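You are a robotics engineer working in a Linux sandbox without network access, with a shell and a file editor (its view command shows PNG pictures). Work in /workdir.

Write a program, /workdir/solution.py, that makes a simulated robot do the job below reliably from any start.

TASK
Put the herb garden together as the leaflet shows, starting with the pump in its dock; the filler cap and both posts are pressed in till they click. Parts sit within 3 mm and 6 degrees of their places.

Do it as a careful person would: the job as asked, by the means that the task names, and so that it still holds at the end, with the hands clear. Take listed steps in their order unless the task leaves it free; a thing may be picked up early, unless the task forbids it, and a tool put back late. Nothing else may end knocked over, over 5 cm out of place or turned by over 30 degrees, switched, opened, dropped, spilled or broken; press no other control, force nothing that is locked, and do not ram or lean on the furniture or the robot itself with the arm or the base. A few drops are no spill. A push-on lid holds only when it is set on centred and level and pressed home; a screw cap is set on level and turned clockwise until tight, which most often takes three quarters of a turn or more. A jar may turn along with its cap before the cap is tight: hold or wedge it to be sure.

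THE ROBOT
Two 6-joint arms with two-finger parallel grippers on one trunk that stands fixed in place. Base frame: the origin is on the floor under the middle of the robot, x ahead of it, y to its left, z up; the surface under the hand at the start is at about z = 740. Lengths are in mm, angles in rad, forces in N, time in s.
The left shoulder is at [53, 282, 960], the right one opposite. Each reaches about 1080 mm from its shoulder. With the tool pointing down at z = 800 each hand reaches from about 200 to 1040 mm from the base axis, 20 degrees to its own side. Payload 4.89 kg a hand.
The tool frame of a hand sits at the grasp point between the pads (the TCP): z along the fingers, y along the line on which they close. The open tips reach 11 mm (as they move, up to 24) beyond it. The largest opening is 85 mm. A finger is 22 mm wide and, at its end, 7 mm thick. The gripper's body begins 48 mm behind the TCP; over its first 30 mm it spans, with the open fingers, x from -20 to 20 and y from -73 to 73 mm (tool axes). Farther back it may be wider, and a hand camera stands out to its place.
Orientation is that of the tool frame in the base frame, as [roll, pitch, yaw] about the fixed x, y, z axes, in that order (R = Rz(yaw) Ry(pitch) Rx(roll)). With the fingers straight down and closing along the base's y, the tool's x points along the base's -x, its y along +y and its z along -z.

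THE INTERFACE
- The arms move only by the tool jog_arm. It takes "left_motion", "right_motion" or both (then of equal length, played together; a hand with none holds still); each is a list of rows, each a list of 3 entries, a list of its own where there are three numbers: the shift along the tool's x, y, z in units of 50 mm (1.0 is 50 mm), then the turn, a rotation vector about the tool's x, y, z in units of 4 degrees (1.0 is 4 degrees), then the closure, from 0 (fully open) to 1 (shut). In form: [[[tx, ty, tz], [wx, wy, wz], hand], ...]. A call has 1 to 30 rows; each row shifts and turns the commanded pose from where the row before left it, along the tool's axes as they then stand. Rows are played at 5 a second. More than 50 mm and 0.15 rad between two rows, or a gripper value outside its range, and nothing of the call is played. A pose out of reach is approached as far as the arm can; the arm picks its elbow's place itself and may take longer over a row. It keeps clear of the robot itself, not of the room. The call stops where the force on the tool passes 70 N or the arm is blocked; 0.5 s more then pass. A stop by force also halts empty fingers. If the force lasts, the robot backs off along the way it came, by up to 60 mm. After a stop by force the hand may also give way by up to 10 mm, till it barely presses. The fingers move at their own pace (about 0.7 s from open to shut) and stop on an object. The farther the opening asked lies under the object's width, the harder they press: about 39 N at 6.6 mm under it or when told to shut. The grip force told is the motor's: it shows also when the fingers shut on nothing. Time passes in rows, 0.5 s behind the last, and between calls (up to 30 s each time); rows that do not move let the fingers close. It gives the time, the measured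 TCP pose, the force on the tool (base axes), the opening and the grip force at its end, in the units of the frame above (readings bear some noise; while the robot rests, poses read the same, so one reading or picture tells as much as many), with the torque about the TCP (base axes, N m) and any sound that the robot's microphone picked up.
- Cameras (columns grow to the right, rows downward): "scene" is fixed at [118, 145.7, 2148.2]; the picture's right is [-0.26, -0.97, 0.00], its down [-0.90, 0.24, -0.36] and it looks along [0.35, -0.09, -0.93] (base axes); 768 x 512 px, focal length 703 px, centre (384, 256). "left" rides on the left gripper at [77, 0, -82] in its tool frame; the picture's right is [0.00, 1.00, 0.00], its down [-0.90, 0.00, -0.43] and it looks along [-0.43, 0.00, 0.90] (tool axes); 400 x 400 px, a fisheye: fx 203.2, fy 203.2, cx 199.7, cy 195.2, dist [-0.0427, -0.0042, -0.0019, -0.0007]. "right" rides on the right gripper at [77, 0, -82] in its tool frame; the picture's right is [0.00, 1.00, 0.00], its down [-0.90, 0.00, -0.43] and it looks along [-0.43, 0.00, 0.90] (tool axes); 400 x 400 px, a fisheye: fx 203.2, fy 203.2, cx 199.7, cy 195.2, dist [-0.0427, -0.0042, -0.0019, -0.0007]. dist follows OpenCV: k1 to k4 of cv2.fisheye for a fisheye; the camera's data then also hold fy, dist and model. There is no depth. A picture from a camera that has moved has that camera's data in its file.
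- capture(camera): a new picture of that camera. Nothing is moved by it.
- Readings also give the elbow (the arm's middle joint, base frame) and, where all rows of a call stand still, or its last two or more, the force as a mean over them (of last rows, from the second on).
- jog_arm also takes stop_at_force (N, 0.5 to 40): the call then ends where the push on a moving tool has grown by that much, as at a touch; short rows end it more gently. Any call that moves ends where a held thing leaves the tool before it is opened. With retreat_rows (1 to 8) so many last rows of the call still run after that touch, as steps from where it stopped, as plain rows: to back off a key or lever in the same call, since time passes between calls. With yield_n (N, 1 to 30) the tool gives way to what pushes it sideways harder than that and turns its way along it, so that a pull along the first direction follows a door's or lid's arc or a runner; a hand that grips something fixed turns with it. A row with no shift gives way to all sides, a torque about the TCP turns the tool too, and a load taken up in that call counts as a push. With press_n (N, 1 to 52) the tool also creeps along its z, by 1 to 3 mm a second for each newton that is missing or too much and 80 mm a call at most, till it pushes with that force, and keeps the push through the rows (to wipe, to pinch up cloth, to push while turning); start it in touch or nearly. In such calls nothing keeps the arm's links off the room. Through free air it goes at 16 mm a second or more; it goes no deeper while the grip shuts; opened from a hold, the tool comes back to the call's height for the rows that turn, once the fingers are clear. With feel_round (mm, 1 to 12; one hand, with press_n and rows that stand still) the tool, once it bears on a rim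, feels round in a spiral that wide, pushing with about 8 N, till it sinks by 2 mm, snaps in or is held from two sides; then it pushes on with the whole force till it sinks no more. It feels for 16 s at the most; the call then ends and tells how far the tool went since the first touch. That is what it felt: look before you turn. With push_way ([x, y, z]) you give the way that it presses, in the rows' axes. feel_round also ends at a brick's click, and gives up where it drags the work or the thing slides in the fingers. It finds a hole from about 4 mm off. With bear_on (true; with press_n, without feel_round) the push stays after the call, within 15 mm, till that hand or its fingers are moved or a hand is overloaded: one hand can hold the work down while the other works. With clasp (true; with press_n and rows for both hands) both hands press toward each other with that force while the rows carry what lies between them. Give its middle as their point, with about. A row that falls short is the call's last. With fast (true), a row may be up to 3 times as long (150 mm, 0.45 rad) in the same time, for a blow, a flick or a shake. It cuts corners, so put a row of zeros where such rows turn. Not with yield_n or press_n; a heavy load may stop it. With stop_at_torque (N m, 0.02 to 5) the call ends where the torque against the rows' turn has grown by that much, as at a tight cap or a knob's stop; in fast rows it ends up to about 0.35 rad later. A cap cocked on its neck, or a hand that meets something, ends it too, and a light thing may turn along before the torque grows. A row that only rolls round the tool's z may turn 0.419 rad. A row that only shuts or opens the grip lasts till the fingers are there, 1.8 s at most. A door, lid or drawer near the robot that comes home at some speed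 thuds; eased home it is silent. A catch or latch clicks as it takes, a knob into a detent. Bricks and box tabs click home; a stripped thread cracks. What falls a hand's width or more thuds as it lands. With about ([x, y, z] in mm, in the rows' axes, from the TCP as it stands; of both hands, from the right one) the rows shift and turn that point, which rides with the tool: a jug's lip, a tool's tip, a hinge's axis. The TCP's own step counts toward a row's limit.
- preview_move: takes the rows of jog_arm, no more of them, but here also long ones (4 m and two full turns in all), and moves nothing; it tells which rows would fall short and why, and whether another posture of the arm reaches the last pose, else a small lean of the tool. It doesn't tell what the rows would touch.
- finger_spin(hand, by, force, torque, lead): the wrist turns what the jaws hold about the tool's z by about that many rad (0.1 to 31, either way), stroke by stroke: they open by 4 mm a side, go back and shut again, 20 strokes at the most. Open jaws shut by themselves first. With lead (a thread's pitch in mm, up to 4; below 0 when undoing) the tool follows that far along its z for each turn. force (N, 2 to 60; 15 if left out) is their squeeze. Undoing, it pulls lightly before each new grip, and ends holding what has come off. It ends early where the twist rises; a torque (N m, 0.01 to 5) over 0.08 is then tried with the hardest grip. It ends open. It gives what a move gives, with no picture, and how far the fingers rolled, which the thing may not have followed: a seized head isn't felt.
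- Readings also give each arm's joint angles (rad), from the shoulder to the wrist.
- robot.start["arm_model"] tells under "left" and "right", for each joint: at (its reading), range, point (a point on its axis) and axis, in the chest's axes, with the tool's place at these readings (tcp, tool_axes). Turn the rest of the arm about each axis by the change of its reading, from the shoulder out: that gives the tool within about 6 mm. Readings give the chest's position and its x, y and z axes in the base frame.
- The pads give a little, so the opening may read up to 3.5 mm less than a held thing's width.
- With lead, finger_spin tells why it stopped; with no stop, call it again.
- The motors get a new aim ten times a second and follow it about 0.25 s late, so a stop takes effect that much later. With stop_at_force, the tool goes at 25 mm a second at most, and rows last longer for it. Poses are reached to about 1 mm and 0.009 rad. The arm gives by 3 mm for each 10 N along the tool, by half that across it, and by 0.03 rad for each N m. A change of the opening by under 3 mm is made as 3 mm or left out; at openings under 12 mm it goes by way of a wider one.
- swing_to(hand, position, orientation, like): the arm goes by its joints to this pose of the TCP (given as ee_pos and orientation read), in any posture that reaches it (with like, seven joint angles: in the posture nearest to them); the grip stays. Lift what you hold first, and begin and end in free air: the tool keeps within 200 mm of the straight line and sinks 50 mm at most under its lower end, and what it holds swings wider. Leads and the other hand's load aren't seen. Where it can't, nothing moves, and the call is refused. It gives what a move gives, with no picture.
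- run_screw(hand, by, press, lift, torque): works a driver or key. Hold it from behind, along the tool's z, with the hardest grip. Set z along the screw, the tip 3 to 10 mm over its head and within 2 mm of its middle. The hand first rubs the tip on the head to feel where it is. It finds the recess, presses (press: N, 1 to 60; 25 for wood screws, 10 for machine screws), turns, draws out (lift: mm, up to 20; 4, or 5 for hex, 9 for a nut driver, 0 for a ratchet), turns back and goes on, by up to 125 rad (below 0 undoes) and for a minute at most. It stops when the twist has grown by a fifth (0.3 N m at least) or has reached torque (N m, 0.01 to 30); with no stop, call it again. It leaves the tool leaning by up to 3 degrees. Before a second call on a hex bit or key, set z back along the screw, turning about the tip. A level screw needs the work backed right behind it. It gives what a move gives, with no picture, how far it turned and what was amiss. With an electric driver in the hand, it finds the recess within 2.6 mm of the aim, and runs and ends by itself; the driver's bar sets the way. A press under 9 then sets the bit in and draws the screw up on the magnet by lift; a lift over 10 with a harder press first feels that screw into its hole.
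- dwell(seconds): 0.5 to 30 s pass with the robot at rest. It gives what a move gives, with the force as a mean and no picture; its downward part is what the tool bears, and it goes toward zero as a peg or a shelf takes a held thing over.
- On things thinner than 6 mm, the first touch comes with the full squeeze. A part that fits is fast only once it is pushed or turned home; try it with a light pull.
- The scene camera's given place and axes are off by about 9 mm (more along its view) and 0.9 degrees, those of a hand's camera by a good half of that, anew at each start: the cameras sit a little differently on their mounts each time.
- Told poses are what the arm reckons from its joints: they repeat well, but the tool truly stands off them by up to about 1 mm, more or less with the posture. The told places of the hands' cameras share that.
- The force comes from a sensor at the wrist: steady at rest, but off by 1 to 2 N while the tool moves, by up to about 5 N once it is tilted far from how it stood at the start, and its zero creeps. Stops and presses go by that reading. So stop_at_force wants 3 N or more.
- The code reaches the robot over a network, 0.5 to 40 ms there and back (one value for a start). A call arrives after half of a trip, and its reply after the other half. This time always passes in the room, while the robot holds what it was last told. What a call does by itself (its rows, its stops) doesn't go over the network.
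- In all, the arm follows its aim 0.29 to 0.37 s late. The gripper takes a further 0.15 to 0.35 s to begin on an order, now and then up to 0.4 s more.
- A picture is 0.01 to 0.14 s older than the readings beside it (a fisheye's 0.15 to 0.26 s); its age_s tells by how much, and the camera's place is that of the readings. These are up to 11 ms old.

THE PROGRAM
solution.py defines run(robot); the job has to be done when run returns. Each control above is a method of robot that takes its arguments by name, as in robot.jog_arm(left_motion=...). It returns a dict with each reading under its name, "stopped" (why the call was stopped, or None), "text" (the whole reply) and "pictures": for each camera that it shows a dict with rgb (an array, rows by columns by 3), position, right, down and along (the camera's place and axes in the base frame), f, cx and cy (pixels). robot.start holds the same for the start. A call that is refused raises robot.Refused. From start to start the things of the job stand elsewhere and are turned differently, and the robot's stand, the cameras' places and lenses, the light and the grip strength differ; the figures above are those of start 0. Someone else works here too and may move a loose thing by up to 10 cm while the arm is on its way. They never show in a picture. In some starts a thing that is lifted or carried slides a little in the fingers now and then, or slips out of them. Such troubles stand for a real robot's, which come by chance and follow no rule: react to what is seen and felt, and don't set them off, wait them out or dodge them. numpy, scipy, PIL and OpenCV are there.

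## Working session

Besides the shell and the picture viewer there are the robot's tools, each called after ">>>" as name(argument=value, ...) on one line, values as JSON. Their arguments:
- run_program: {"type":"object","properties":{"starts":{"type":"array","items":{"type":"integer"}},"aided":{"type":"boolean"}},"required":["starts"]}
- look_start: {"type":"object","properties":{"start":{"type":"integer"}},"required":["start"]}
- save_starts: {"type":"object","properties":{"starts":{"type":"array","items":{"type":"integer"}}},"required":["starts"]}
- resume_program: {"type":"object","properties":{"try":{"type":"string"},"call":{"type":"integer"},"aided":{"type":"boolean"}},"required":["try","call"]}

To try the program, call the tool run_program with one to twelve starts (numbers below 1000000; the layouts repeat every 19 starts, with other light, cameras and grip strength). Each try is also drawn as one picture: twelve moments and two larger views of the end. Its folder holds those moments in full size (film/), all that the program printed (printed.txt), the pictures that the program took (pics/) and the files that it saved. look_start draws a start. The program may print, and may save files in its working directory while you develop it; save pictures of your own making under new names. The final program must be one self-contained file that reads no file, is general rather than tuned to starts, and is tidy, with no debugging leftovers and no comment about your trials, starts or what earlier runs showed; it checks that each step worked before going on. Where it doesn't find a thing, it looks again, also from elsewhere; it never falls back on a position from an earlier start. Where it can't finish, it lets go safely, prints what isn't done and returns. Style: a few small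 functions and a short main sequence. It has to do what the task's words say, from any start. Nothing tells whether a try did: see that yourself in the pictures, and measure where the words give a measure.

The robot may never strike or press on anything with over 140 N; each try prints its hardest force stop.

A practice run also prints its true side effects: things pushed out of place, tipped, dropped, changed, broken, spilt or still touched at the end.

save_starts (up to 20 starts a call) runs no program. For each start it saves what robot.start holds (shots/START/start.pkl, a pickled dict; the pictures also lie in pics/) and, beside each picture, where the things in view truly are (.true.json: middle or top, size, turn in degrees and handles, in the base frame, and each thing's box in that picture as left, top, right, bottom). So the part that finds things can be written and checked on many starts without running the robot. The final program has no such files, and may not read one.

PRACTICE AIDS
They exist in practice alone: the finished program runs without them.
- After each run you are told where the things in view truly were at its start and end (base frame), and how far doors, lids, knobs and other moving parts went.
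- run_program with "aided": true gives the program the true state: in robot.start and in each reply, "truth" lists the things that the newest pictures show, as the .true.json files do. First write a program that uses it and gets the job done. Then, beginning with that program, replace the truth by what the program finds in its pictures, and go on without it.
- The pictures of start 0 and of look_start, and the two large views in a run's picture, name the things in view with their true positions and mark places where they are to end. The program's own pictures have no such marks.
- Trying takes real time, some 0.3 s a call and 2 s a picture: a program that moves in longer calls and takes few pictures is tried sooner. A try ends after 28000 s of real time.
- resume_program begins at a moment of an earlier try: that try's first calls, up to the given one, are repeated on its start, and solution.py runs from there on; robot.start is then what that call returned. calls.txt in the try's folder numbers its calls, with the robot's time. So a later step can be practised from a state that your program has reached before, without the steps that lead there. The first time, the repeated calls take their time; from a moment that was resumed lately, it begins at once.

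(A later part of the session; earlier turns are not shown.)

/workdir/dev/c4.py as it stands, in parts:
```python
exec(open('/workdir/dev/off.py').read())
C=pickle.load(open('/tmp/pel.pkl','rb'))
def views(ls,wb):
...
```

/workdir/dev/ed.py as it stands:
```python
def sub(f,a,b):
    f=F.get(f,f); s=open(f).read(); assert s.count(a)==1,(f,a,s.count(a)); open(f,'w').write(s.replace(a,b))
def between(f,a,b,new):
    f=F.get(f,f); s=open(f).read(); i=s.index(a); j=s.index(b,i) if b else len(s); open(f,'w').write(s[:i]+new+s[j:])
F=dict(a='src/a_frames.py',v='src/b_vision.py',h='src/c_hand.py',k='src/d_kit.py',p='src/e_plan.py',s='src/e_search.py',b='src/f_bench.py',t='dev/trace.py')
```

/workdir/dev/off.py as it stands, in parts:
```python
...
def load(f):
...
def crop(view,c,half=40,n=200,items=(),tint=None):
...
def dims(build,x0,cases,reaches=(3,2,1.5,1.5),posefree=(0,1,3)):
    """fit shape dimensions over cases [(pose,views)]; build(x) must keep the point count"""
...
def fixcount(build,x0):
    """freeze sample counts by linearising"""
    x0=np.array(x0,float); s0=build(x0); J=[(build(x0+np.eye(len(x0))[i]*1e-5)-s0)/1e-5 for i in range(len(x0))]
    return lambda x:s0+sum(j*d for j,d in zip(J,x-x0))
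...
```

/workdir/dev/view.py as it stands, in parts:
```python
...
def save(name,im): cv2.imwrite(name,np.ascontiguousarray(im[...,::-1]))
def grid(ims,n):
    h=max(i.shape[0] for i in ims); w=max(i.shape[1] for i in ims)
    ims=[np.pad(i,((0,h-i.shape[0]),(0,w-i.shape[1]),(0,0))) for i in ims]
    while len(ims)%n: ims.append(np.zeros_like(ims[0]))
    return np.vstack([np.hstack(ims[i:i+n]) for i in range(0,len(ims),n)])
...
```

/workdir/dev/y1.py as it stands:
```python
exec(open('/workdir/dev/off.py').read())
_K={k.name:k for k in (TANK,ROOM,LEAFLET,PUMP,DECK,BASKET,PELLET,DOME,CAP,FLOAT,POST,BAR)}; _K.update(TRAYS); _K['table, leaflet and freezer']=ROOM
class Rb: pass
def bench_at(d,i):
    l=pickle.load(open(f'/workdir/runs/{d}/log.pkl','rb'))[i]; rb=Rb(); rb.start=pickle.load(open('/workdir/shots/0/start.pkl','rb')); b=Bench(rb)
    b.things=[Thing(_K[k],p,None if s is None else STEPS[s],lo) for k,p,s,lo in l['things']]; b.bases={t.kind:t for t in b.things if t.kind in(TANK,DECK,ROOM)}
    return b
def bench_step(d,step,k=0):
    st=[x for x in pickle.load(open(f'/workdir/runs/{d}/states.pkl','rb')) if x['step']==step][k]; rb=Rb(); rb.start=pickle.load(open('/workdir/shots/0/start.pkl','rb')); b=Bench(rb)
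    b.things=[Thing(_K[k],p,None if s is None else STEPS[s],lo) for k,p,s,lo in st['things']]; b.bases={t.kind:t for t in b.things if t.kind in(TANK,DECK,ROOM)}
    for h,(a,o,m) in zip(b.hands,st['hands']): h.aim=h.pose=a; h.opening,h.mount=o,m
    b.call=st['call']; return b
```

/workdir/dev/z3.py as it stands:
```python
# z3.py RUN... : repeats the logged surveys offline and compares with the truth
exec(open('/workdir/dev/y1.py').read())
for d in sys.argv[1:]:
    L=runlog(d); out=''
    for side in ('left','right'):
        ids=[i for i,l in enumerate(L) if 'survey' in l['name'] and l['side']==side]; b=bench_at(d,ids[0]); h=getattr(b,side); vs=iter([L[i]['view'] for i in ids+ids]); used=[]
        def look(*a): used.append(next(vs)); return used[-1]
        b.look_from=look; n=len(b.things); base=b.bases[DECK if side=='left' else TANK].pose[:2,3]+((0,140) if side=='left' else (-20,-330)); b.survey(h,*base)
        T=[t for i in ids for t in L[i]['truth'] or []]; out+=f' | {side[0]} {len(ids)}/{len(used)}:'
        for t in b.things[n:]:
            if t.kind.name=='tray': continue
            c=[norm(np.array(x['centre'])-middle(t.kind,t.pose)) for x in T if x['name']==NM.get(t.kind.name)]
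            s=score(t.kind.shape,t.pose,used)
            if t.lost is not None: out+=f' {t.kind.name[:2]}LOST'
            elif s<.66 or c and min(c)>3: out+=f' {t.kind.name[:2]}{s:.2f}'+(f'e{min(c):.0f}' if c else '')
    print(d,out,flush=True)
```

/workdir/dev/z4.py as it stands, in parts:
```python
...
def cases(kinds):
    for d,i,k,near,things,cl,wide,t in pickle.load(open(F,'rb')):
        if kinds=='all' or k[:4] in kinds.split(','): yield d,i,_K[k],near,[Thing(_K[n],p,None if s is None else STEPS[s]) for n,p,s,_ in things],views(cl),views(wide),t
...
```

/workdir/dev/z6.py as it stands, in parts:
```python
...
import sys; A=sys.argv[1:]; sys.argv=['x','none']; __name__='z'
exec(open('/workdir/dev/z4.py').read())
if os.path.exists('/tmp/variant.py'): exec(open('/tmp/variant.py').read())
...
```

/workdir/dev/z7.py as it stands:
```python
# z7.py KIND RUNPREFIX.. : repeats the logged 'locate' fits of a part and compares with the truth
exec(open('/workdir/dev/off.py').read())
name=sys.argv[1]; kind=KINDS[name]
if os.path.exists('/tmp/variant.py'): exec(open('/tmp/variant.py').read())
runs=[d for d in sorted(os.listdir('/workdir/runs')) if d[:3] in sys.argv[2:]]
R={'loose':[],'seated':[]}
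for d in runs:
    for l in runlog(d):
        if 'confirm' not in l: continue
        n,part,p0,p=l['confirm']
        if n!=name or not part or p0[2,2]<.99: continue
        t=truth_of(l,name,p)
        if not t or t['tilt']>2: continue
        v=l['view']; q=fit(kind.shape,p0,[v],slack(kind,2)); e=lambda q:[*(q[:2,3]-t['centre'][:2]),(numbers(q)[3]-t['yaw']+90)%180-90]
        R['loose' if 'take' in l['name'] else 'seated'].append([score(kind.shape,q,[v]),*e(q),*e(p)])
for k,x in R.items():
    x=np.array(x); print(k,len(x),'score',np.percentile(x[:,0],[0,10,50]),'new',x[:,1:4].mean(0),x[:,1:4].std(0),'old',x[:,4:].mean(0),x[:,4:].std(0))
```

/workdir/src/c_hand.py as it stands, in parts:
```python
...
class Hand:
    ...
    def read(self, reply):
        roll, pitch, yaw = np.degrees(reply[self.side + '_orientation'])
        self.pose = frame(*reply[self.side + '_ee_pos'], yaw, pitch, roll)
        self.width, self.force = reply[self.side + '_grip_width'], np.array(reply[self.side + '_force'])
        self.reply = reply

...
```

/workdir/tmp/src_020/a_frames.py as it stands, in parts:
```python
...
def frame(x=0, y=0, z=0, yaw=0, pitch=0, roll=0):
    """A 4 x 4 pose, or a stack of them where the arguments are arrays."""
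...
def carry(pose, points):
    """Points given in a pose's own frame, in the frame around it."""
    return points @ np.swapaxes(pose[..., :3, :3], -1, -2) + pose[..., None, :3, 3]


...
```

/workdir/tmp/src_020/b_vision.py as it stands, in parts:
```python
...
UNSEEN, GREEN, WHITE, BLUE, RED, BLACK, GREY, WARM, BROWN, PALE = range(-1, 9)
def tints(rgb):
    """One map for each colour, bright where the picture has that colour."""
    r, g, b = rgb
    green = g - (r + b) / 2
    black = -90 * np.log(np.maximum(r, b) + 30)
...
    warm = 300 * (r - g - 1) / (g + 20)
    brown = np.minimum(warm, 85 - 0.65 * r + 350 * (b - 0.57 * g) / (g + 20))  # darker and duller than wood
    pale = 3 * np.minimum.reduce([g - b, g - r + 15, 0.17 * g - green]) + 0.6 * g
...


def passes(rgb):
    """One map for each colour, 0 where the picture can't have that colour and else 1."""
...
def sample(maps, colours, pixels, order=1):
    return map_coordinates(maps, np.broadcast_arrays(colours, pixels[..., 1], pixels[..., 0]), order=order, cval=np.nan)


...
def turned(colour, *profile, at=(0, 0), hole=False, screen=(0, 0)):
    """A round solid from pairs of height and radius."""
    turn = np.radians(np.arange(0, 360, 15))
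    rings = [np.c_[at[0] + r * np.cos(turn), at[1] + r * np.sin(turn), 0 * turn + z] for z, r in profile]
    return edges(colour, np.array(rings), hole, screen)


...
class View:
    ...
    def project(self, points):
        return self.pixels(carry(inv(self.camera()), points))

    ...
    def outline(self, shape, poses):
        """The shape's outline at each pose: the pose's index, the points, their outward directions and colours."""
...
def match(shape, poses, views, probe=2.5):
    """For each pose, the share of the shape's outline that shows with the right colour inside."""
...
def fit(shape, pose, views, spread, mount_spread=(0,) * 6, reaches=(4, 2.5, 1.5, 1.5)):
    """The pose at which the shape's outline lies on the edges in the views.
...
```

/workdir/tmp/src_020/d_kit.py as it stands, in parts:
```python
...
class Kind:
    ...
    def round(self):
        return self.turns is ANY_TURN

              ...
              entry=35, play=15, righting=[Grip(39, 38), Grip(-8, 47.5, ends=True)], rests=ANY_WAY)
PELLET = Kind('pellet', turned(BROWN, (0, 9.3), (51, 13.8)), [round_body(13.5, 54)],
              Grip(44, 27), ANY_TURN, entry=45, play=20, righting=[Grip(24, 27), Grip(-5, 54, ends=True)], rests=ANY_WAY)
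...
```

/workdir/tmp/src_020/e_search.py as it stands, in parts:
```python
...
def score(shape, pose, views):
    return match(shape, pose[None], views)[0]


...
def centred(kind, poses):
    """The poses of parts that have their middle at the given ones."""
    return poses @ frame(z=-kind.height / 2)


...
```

View /tmp/a.png

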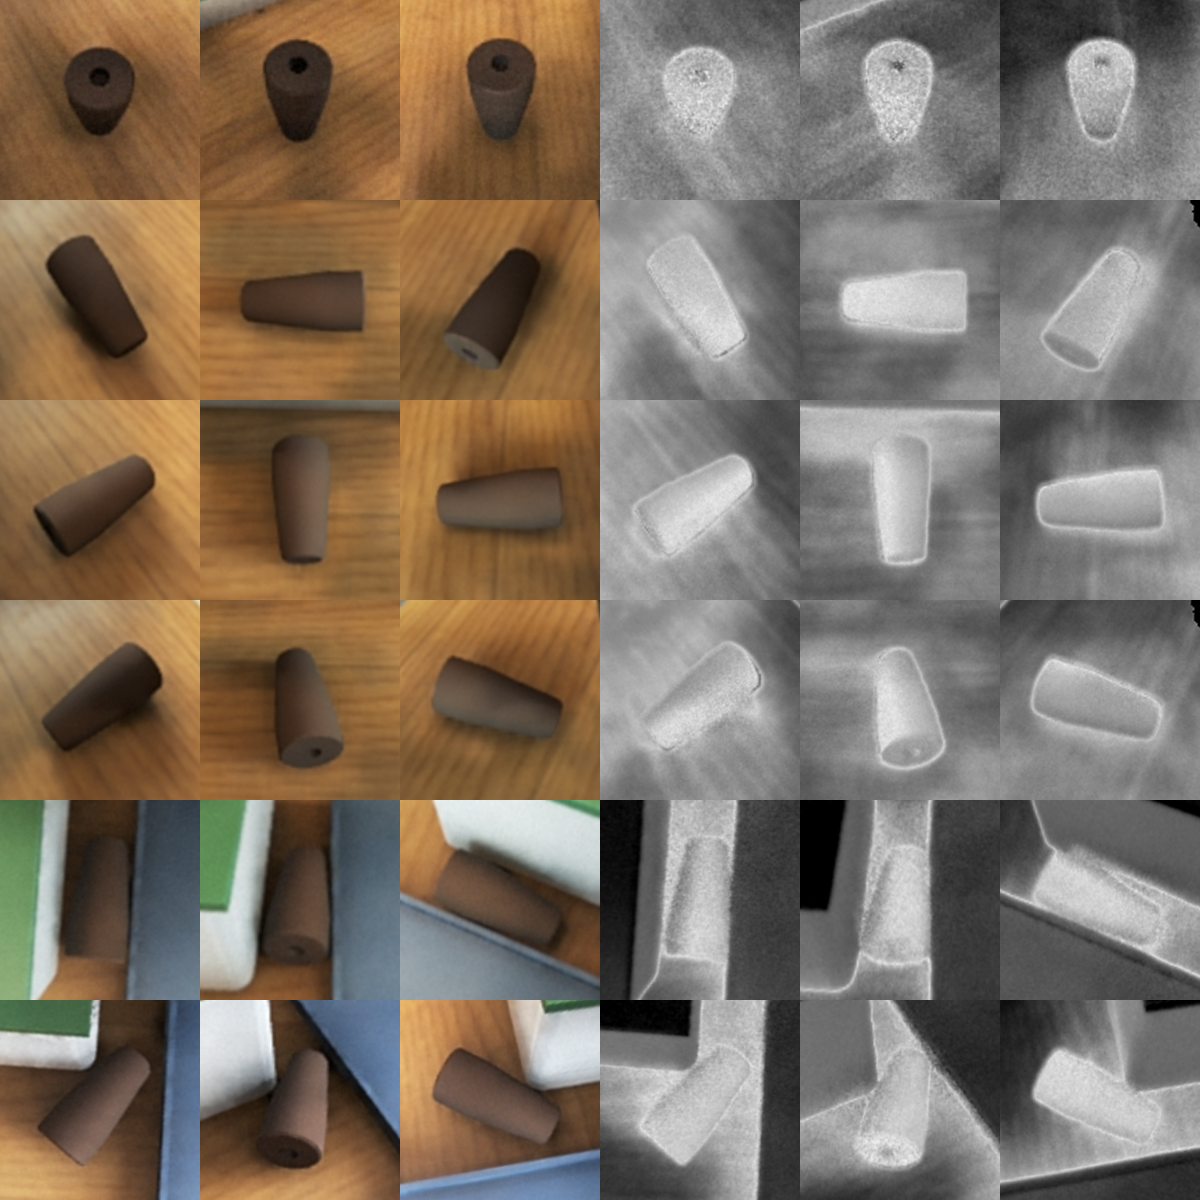

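```bash
cd /workdir && export OMP_NUM_THREADS=1 && cat > /tmp/s.py <<'E'
import sys; A=sys.argv[1:]; sys.argv=['x','none']; __name__='z'
exec(open('/workdir/dev/z4.py').read())
sh=turned(BROWN,(0,9.2),(18,11.4),(36,13.5),(54,13.4))
ims=[]; D=[]
for d,i,kind,near,o,vs,wide,t in cases('pell'):
    for v in vs: r,g,b=v.rgb; v.tints[BROWN]=np.minimum(300*(r-g-1)/(g+20)+20,45-.65*r+450*(b-.57*g)/(g+20)); v.passes[BROWN]=1
    S=centred(kind,frame(*t['centre'],range(0,360,4),t['tilt'])); p=S[match(sh,S,vs).argmax()]; p=fit(sh,p,vs,[1,1,1,0,1.5,1.5])
    D.append((d,i,p)); ims.append(crop(vs[1],t['centre'],40,130,[(sh,p)])); cv2.putText(ims[-1],f"{score(sh,p,vs):.2f}",(2,12),0,.4,(255,255,0),1)
pickle.dump(D,open('/tmp/pel.pkl','wb')); save('/tmp/a.png',grid(ims,10))
E
python -W ignore /tmp/s.py
```

```text
(no output)
```

View /tmp/a.png

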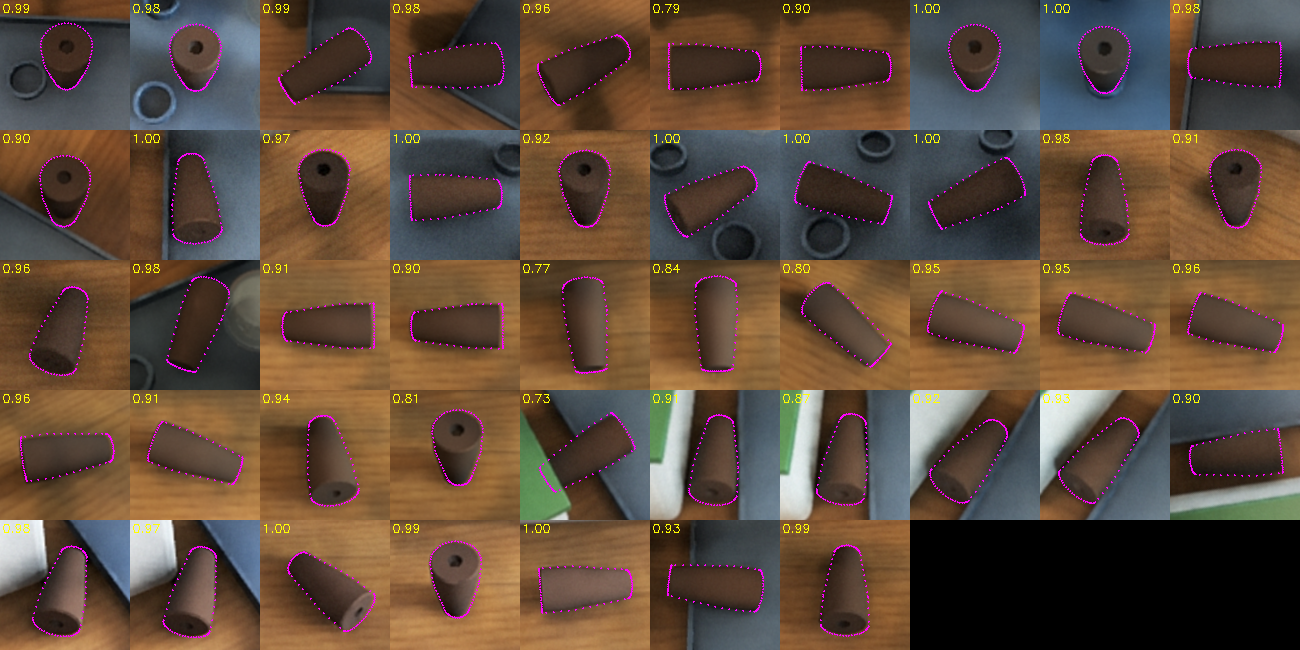

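```bash
cd /workdir && export OMP_NUM_THREADS=1 && cat > /tmp/s.py <<'E'
import sys; A=sys.argv[1:]; sys.argv=['x','none']; __name__='z'
exec(open('/workdir/dev/z4.py').read())
from scipy.optimize import minimize
build=lambda x:turned(BROWN,(0,x[0]),(x[1]/2,(x[0]+x[2])/2),(x[1],x[2]),(x[4],x[3])); x0=[9.2,36,13.5,13.4,54]; sh=build(x0)
P={(d,i):p for d,i,p in pickle.load(open('/tmp/pel.pkl','rb'))}; I=[];O=[];K=[]; cs=[]
for n,(d,i,kind,near,o,vs,wide,t) in enumerate(cases('pell')):
    p=P[d,i]
    for v in vs:
        _,X,N,_=v.outline(sh,p[None]); a,b=(sample(v.rgb,np.arange(3)[:,None],v.project(carry(p,X+s*N))) for s in (-2.5,2.5)); ok=np.isfinite(a+b).all(0)
        I.append(a[:,ok]);O.append(b[:,ok]);K.append([n]*ok.sum())
    if t['tilt']>60 and n%2:
        for v in vs: r,g,b=v.rgb; v.tints=np.stack([np.minimum(300*(r-g-1)/(g+20)+20,45-.65*r+450*(b-.57*g)/(g+20))]*9).astype(np.float32)[:8]; v.rgb=v.passes=None
        cs.append((p,vs))
I,O,K=np.hstack(I),np.hstack(O),np.concatenate(K); pickle.dump((I,O,K),open('/tmp/px.pkl','wb'))
dims(fixcount(build,x0),x0,cs,posefree=(0,1,2,4,5))
def f(x,c): r,g,b=c; return np.minimum(300*(r-g)/(g+20)+x[0],x[1]*r+x[2]*(b-.57*g)/(g+x[3]))
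def per(x): return np.bincount(K,np.tanh((f(x,I)-f(x,O))/18))/np.bincount(K)
for x in ([-89,-.65,350,20],[-28,-.65,450,20],[-40,-.65,450,20],[-10,-.65,450,20],[-28,-.4,450,20],[-28,-.9,450,20],[-28,-.65,350,20],[-40,-.65,350,5]):
    s=per(x); print(x,s.mean().round(3),np.sort(s)[:8])
r,g,b=I
for name,ok in dict(old=(g < 120) & (b > 0.66 * g - 6) & (r > 1.15 * g - 4),a=(g<135)&(b>.66*g-6)&(r>1.08*g-3),b=(g<135)&(b>.62*g-4)&(r>1.1*g-3)).items(): print(name,ok.mean(),np.sort(np.bincount(K,ok)/np.bincount(K))[:6])
E
python -W ignore /tmp/s.py
```

```text
dims [ 8.98 37.38 13.59 12.91 53.15] median 0.38 3405
[-89, -0.65, 350, 20] 0.719 [0.25 0.28 0.29 0.31 0.38 0.38 0.41 0.42]
[-28, -0.65, 450, 20] 0.937 [0.73 0.79 0.8  0.81 0.81 0.84 0.86 0.89]
[-40, -0.65, 450, 20] 0.92 [0.72 0.74 0.75 0.8  0.81 0.81 0.83 0.83]
[-10, -0.65, 450, 20] 0.941 [0.73 0.8  0.81 0.82 0.85 0.85 0.87 0.9 ]
[-28, -0.4, 450, 20] 0.862 [0.55 0.62 0.64 0.66 0.67 0.7  0.72 0.72]
[-28, -0.9, 450, 20] 0.961 [0.72 0.85 0.87 0.89 0.91 0.91 0.92 0.93]
[-28, -0.65, 350, 20] 0.95 [0.72 0.85 0.85 0.87 0.87 0.88 0.89 0.91]
[-40, -0.65, 350, 5] 0.927 [0.72 0.78 0.8  0.82 0.82 0.82 0.82 0.83]
old 0.9799364322606278 [0.75 0.83 0.89 0.92 0.94 0.94]
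a 0.9924513309495431 [0.75 0.94 0.94 1.   1.   1.  ]
b 0.9901668653158522 [0.75 0.91 0.93 0.98 0.99 0.99]
```

```bash
cd /workdir && export OMP_NUM_THREADS=1 && python - <<'E'
exec(open('dev/ed.py').read())
sub('v',"85 - 0.65 * r + 350 * (b - 0.57 * g) / (g + 20))","28 - 0.75 * r + 370 * (b - 0.57 * g) / (g + 20))")
sub('v',"(g < 120) & (b > 0.66 * g - 6) & (r > 1.15 * g - 4)","(g < 130) & (b > 0.66 * g - 6) & (r > 1.11 * g - 3)")
sub('k',"turned(BROWN, (0, 9.3), (51, 13.8))","turned(BROWN, (0, 9), (18, 11.3), (37, 13.5), (53.3, 13.3))")
E
(python -W ignore dev/z7.py pellet 015 016 018 2>&1 | head -1; python -W ignore dev/z3.py 018_start190 018_start193 018_start198 018_start205 016_start48 016_start53 015_start7 019_start61 020_start63 020_start64 020_start65) > /tmp/o3 & python -W ignore dev/z4.py pell 0 1; wait; cat /tmp/o3
```

```text
bad 0 of 47 [1.4  1.65 0.97]
loose 83 score [0.82 0.93 1.  ] new [ 0.34  0.03 -8.89] [ 0.49  0.52 59.92] old [ 0.37  0.06 -8.89] [ 0.54  0.61 59.92]
018_start190  | l 3/3: | r 6/3: do0.64e1
018_start193  | l 3/3: po0.63 | r 6/3: do0.65e2 do0.59e1
018_start198  | l 3/3: | r 3/3:
018_start205  | l 3/6: pu0.55e0 | r 6/3:
016_start48  | l 3/3: pu0.63e0 | r 6/6: do0.63e2
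016_start53  | l 3/3: | r 6/6: pe0.62e0 pe0.49e1 pe0.42e1 do0.62e1
015_start7  | l 6/3: po0.64 | r 3/6: do0.58e1
019_start61  | l 3/3: | r 6/6: do0.63e2
020_start63  | l 3/3: | r 3/3:
020_start64  | l 6/6: pu0.63e1 | r 3/3:
020_start65  | l 3/3: pu0.64e1 | r 3/3: pe0.60e1 do0.64e1
```

```bash
cd /workdir; wc -l src/*; cat dev/mk.sh; cat dev/drops.py
```

```text
   66 src/a_frames.py
  223 src/b_vision.py
  114 src/c_hand.py
  168 src/d_kit.py
  195 src/e_plan.py
  130 src/e_search.py
  422 src/f_bench.py
 1318 total
#!/bin/bash
# dev/mk.sh final | dev/mk.sh [steps to go on after a resumed one] ; practice drops come from dev/drops.py
cd /workdir; python - "$@" <<'Q'
import glob,sys
s='\n'.join(open(f).read() for f in sorted(glob.glob('src/*.py')))
if 'final' not in sys.argv: s=s.replace('] < 8:','] < 8+4*(_START in _DROPS):')
if 'final' not in sys.argv: s+=open('dev/trace.py').read()+f'_MORE={(sys.argv[1:] or [0])[0]}\n'+open('dev/drops.py').read()
open('solution.py','w').write(s); compile(s,'s','exec'); print(len(s.split('\n')),'lines')
Q
_DROPS={63: {1: [0.57], 3: [0.41], 5: [1], 7: [0.61], 9: [0.19], 11: [0.89], 13: [0.18], 14: [0.31], 15: [0.18], 17: [0.76], 18: [0.98]}, 64: {1: [0.6], 3: [0.76], 5: [0.52], 7: [1], 9: [0.12], 11: [1], 13: [0.84], 14: [0.94], 15: [0.94], 17: [0.31], 18: [0.96]}, 65: {1: [0.54], 3: [0.4], 5: [0.99], 7: [0.57], 9: [0.66], 11: [0.68], 13: [0.46], 14: [0.77], 15: [1], 17: [0.18], 18: [0.69]}, 66: {1: [0.17], 3: [0.56], 5: [0.36], 7: [0.57], 9: [0.37], 11: [1.0], 13: [0.69], 14: [0.88], 15: [1], 17: [0.62], 18: [0.59]}, 67: {1: [0.18], 3: [0.9], 5: [1], 7: [0.54], 9: [1], 11: [0.55], 13: [0.75], 14: [1], 15: [0.31], 17: [0.14], 18: [0.29]}, 68: {1: [0.88], 3: [1], 5: [0.88], 7: [1], 9: [0.22], 11: [0.71], 13: [0.55], 14: [0.38], 15: [1.0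], 17: [0.45], 18: [1]}}
```

```bash
cd /workdir; cat src/a_frames.py src/b_vision.py
```

```text
"""Puts the herb garden together with the two hands and their cameras. Lengths in mm, angles in degrees."""
from collections import Counter
from contextlib import suppress
from copy import copy
from dataclasses import dataclass, field, replace
from functools import cache

import cv2
import numpy as np
from numpy.linalg import inv, norm
from scipy.ndimage import gaussian_filter1d, map_coordinates
from scipy.spatial.transform import Rotation


class Trouble(Exception):
    """A step did not work out."""


# ---------------------------------------------------------------- poses

def frame(x=0, y=0, z=0, yaw=0, pitch=0, roll=0):
    """A 4 x 4 pose, or a stack of them where the arguments are arrays."""
    values = np.stack(np.broadcast_arrays(x, y, z, yaw, pitch, roll), -1).astype(float)
    flat = values.reshape(-1, 6)
    poses = np.tile(np.eye(4), (len(flat), 1, 1))
    poses[:, :3, :3] = Rotation.from_euler('ZYX', flat[:, 3:], degrees=True).as_matrix()
    poses[:, :3, 3] = flat[:, :3]
    return poses.reshape(values.shape[:-1] + (4, 4))


def numbers(pose):
    """The arguments of frame that give this pose."""
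    (xx, _, _), (xy, _, _), (xz, yz, zz) = pose[:3, :3]
    return np.r_[pose[:3, 3], np.degrees([np.arctan2(xy, xx), np.arctan2(-xz, np.hypot(xx, xy)), np.arctan2(yz, zz)])]


def carry(pose, points):
    """Points given in a pose's own frame, in the frame around it."""
    return points @ np.swapaxes(pose[..., :3, :3], -1, -2) + pose[..., None, :3, 3]


def unit(vectors):
    return vectors / (norm(vectors, axis=-1, keepdims=True) + 1e-9)


def gap(a, b):
    return norm(a[:3, 3] - b[:3, 3])


def angle(a, b):
    """The angle between unit vectors."""
    return np.degrees(np.arccos((a * b).sum(-1).clip(-1, 1)))


def raised(poses, by):
    return frame(z=by) @ poses


def combinations(*axes):
    return [axis.ravel() for axis in np.meshgrid(*axes)]


UP = np.array([0., 0., 1.])
DOWN = frame(pitch=180)  # a tool with its fingers straight down and its camera toward the robot

RANDOM = np.random.default_rng(0)
# ---------------------------------------------------------------- seeing

UNSEEN, GREEN, WHITE, BLUE, RED, BLACK, GREY, WARM, BROWN, PALE = range(-1, 9)


def tints(rgb):
    """One map for each colour, bright where the picture has that colour."""
    r, g, b = rgb
    green = g - (r + b) / 2
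    black = -90 * np.log(np.maximum(r, b) + 30)
    grey = -90 * np.log(g + 30 + 5 * np.hypot(b - 0.85 * r, g - 0.92 * r))  # dark and without colour
    warm = 300 * (r - g - 1) / (g + 20)
    brown = np.minimum(warm, 28 - 0.75 * r + 370 * (b - 0.57 * g) / (g + 20))  # darker and duller than wood
    pale = 3 * np.minimum.reduce([g - b, g - r + 15, 0.17 * g - green]) + 0.6 * g
    return np.stack([green, np.minimum(r, b), (b - r) / 2, (r - g) / 2, black, grey, warm, brown, pale])


def passes(rgb):
    """One map for each colour, 0 where the picture can't have that colour and else 1."""
    r, g, b = rgb
    maps = np.ones((9, *r.shape))
    maps[GREY] = (g < 120) & (abs(r - b) < 0.28 * g + 8)
    maps[BROWN] = (g < 130) & (b > 0.66 * g - 6) & (r > 1.11 * g - 3)
    maps[PALE] = (g < 200) & (r < 1.45 * g + 3) & (r > 0.78 * g - 3)
    return maps


def sample(maps, colours, pixels, order=1):
    return map_coordinates(maps, np.broadcast_arrays(colours, pixels[..., 1], pixels[..., 0]), order=order, cval=np.nan)


def edges(colour, rings, hole, screen=(0, 0), density=1):
    """Points on the edges of a solid (or hole) whose corners lie in these level rings.

    A row holds the point, the normals of the two faces that meet there, the solid's colour,
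    and the height and radius of a disc that may screen it from view."""
    around, upward = np.roll(rings, -1, 1) - rings, np.diff(rings, axis=0)
    walls = unit(np.cross(around[:-1], upward)) * (-1 if hole else 1)
    lid = np.broadcast_to(UP, walls[:1].shape)
    faces = np.concatenate([-lid, walls, lid])
    groups = [(rings, around, faces[:-1], faces[1:]), (rings[:-1], upward, np.roll(walls, 1, 1), walls)]
    rows = []
    for group in groups[:1 if hole else 2]:
        for start, run, a, b in zip(*(part.reshape(-1, 3) for part in group)):
            count = int(density * norm(run) ** 0.6 / 1.6) + 1
            rows += [np.r_[start + run * (i + 0.5) / count, a, b, colour, screen] for i in range(count)]
    return np.array(rows)


def turned(colour, *profile, at=(0, 0), hole=False, screen=(0, 0)):
    """A round solid from pairs of height and radius."""
    turn = np.radians(np.arange(0, 360, 15))
    rings = [np.c_[at[0] + r * np.cos(turn), at[1] + r * np.sin(turn), 0 * turn + z] for z, r in profile]
    return edges(colour, np.array(rings), hole, screen)


def block(colour, length, width, foot, top, at=(0, 0), hole=False, density=1):
    corners = np.array([[1, -1], [1, 1], [-1, 1], [-1, -1]]) * (length / 2, width / 2) + at
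    return edges(colour, np.array([np.c_[corners, [z] * 4] for z in (foot, top)]), hole, density=density)


class View:
    """A picture of a hand's camera, with the hand itself blanked out."""

    def __init__(self, hand, picture):
        self.hand, self.pose, self.lens, self.box = hand, hand.pose, picture, None
        blank = np.full(picture['rgb'].shape[:2], 1, np.uint8)
        cv2.circle(blank, (round(picture['cx']), round(picture['cy'])), round(picture['f']), 0, -1)
        for *centre, radius in gripper(hand.width):
            seen = carry(inv(hand.mount), np.array([centre]))
            size = picture['f'] * (radius + 4) / norm(seen)
            cv2.circle(blank, tuple(self.pixels(seen)[0].astype(int).tolist()), int(size), 1, -1)
        self.rgb = np.where(blank, np.nan, (picture['rgb'] * hand.gains).transpose(2, 0, 1))
        self.tints, self.passes = tints(self.rgb), passes(self.rgb)

    def camera(self):
        return self.pose @ self.hand.mount

    def pixels(self, points):
        """Where points given in the camera's frame show in the picture."""
        lens, aside = self.lens, norm(points[..., :2], axis=-1, keepdims=True) + 1e-9
        off_axis = np.minimum(np.arctan2(aside, points[..., 2:]), 1.4)
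        bent = off_axis * np.polyval([*lens['dist'][::-1], 1], off_axis ** 2)
        return points[..., :2] * bent / aside * (lens['f'], lens['fy']) + (lens['cx'], lens['cy'])

    def project(self, points):
        return self.pixels(carry(inv(self.camera()), points))

    def without(self, clouds, box):
        """The same view, blind to these clouds of points and to what is behind the walls of an open box.

        The box is a frame in which its rim lies at z = 0, with x and y from -1 to 1."""
        view, blank = copy(self), np.zeros(self.rgb.shape[1:], np.uint8)
        for points in clouds:
            cv2.fillConvexPoly(blank, cv2.convexHull(self.project(points).round().astype(np.int32)), 1)
        view.tints, view.box = np.where(blank, np.nan, self.tints), box
        return view

    def hidden(self, poses, i, points):
        """Which of the points, each given in the pose with its index, are behind a wall of the box."""
        if self.box is None:
            return False
        spots, eye = carry((inv(self.box) @ poses)[i], points[:, None])[:, 0], (inv(self.box) @ self.camera())[:3, 3]
        at_rim = spots + (eye - spots) * (spots[:, 2:] / (spots[:, 2:] - eye[2])).clip(0)
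        return (abs(spots[:, :2]).max(1) < 1) != (abs(at_rim[:, :2]).max(1) < 1)

    def outline(self, shape, poses):
        """The shape's outline at each pose: the pose's index, the points, their outward directions and colours."""
        eyes = (inv(poses) @ self.camera())[:, :3, 3]
        points, a, b = shape[:, :3], shape[:, 3:6], shape[:, 6:9]
        facing_a, facing_b = (eyes @ n.T - (points * n).sum(1) for n in (a, b))
        i, k = np.nonzero(facing_a * facing_b < 0)
        sight = eyes[i] - points[k]
        share = (shape[k, 10] - points[k, 2]) / sight[:, 2]
        shows = (share <= 0) | (norm(points[k, :2] + share[:, None] * sight[:, :2], axis=1) >= shape[k, 11])
        i, k = i[shows], k[shows]
        outward = unit(a[k] * abs(facing_b[i, k, None]) + b[k] * abs(facing_a[i, k, None]))
        return i, points[k], outward, np.where(self.hidden(poses, i, points[k]), UNSEEN, shape[k, 9])


def balance(views, points):
    """The gains of red, green and blue that make the white thing at these points look the same in any light."""
    colours = [sample(view.rgb, np.arange(3)[:, None], view.project(points)) for view in views]
    colour = np.nanmedian(np.hstack(colours), axis=1) / views[0].hand.gains
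    return np.nan_to_num(colour[1] / colour * (1.04, 1, 0.93), nan=1)


def changes(before, after, height):
    """The places at that height where two pictures of the fixed camera differ."""
    old, new = (np.log(cv2.GaussianBlur(picture['rgb'] + 30., (0, 0), 1.5)) for picture in (before, after))
    differs = norm(new - old - np.median(new - old, (0, 1)), axis=2) > 0.15
    _, _, blobs, centres = cv2.connectedComponentsWithStats(cv2.dilate(differs.astype(np.uint8), np.ones((5, 5))))
    aside = (centres - (after['cx'], after['cy']))[1:][blobs[1:, cv2.CC_STAT_AREA] > 60] / after['f']
    rays = after['along'] + aside @ [after['right'], after['down']]
    return after['position'] + rays * (height - after['position'][2]) / rays[:, 2:]


def match(shape, poses, views, probe=2.5):
    """For each pose, the share of the shape's outline that shows with the right colour inside."""
    hits, seen, whole = np.zeros((3, len(poses)))
    for view in views:
        i, points, outward, colours = view.outline(shape, poses)
        pairs = points[:, None] + outward[:, None] * np.array([[-probe], [probe]])
        pixels = view.pixels(carry((inv(view.camera()) @ poses)[i], pairs))
        inner, outer = sample(view.tints, colours[:, None], pixels).T
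        contrast = np.minimum(np.tanh((inner - outer) / 18), sample(view.passes, colours, pixels[:, 0], 0))
        hits += np.bincount(i, np.nan_to_num(contrast), len(poses))
        seen += np.bincount(i, np.isfinite(contrast), len(poses))
        whole += np.bincount(i, minlength=len(poses))
    return hits / np.maximum(seen, whole * min(0.5, 1.7 / len(views)) + 1)


def trace(shape, pose, view, reach):
    """Outline points of the shape, the edges seen within reach (pixels) of them, and the directions across."""
    _, points, outward, colours = view.outline(shape, pose[None])
    placed = inv(view.camera()) @ pose
    expected = view.pixels(carry(placed, points))
    across = unit(view.pixels(carry(placed, points + outward)) - expected)
    steps = np.arange(-reach - 1.5, reach + 1.6, 0.1)
    profiles = sample(view.tints, colours[:, None], expected[:, None] + across[:, None] * steps[:, None])
    slopes = np.nan_to_num(-10 * gaussian_filter1d(profiles, 7, axis=1, order=1, mode='nearest'))
    offsets = steps[slopes.argmax(1)]
    good = (abs(offsets) < reach) & (slopes.max(1) > 3) & np.isfinite(profiles).all(1)
    return points[good], (expected + across * offsets[:, None])[good], across[good]


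def fit(shape, pose, views, spread, mount_spread=(0,) * 6, reaches=(4, 2.5, 1.5, 1.5)):
    """The pose at which the shape's outline lies on the edges in the views.

    The spreads tell how far the pose and the camera's mount may be off; the mount is corrected too."""
    scale = np.r_[spread, mount_spread, 0.4]
    free, hand = np.nonzero(scale)[0], views[-1].hand
    first, mount, shifts = pose, hand.mount, np.zeros(len(scale))

    def apply(values):
        shifts[free] = values * scale[free]
        hand.mount = mount @ frame(*shifts[6:12])
        return frame(*shifts[:3]) @ first @ frame(0, 0, 0, *shifts[3:6])

    def misfit(values, traces):
        trial = apply(values)
        return np.concatenate([0.3 * values] + [
            ((view.pixels(carry(inv(view.camera()) @ trial, points)) - found) * across).sum(1) + shifts[12]
            for view, (points, found, across) in zip(views, traces)])

    values = np.zeros(len(free))
    for reach in reaches:
        traces = [trace(shape, pose, view, reach) for view in views]
        errors, step = misfit(values, traces), np.zeros(len(free))
        slopes = np.array([misfit(values + 0.01 * axis, traces) - errors for axis in np.eye(len(free))]) / 0.01
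        for _ in range(25):
            weighted = slopes / (1 + ((errors + step @ slopes) / (0.25 * reach)) ** 2)
            step = -np.linalg.solve(weighted @ slopes.T, weighted @ errors)
        values += step
        pose = apply(values)
    return pose


def thinned(shape, count):
    return shape[RANDOM.permutation(len(shape))[:count]]


def peaks(shape, poses, views, probe, count, apart):
    """Those of the poses that match best, at some distance from one another."""
    best = []
    for points, kept in ((thinned(shape, 70), max(3000, len(poses) // 8)), (thinned(shape, 350), len(poses))):
        scores = np.concatenate([match(points, poses[i:i + 1000], views, probe) for i in range(0, len(poses), 1000)])
        order = np.argsort(-scores)[:kept]
        poses, scores = poses[order], scores[order]
    while len(best) < count and scores.max() > 0:
        best.append(poses[scores.argmax()])
        scores[norm(poses[:, :3, 3] - best[-1][:3, 3], axis=1) < apart] = 0
    return best


def climb(shape, pose, views, spread):
    """A pose near the given one that matches better, found by ever finer random trials."""
    shape, middle = thinned(shape, 500), shape[:, :3].mean(0)
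    for share in np.geomspace(1, 0.2, 8):
        shifts = np.vstack([np.zeros(6), RANDOM.normal(size=(120, 6)) * spread * share]).T
        trials = frame(*shifts[:3]) @ pose @ frame(*middle, *shifts[3:]) @ frame(*-middle)
        pose = trials[match(shape, trials, views, 1.5 + 0.7 * share * spread[0]).argmax()]
    return pose
```

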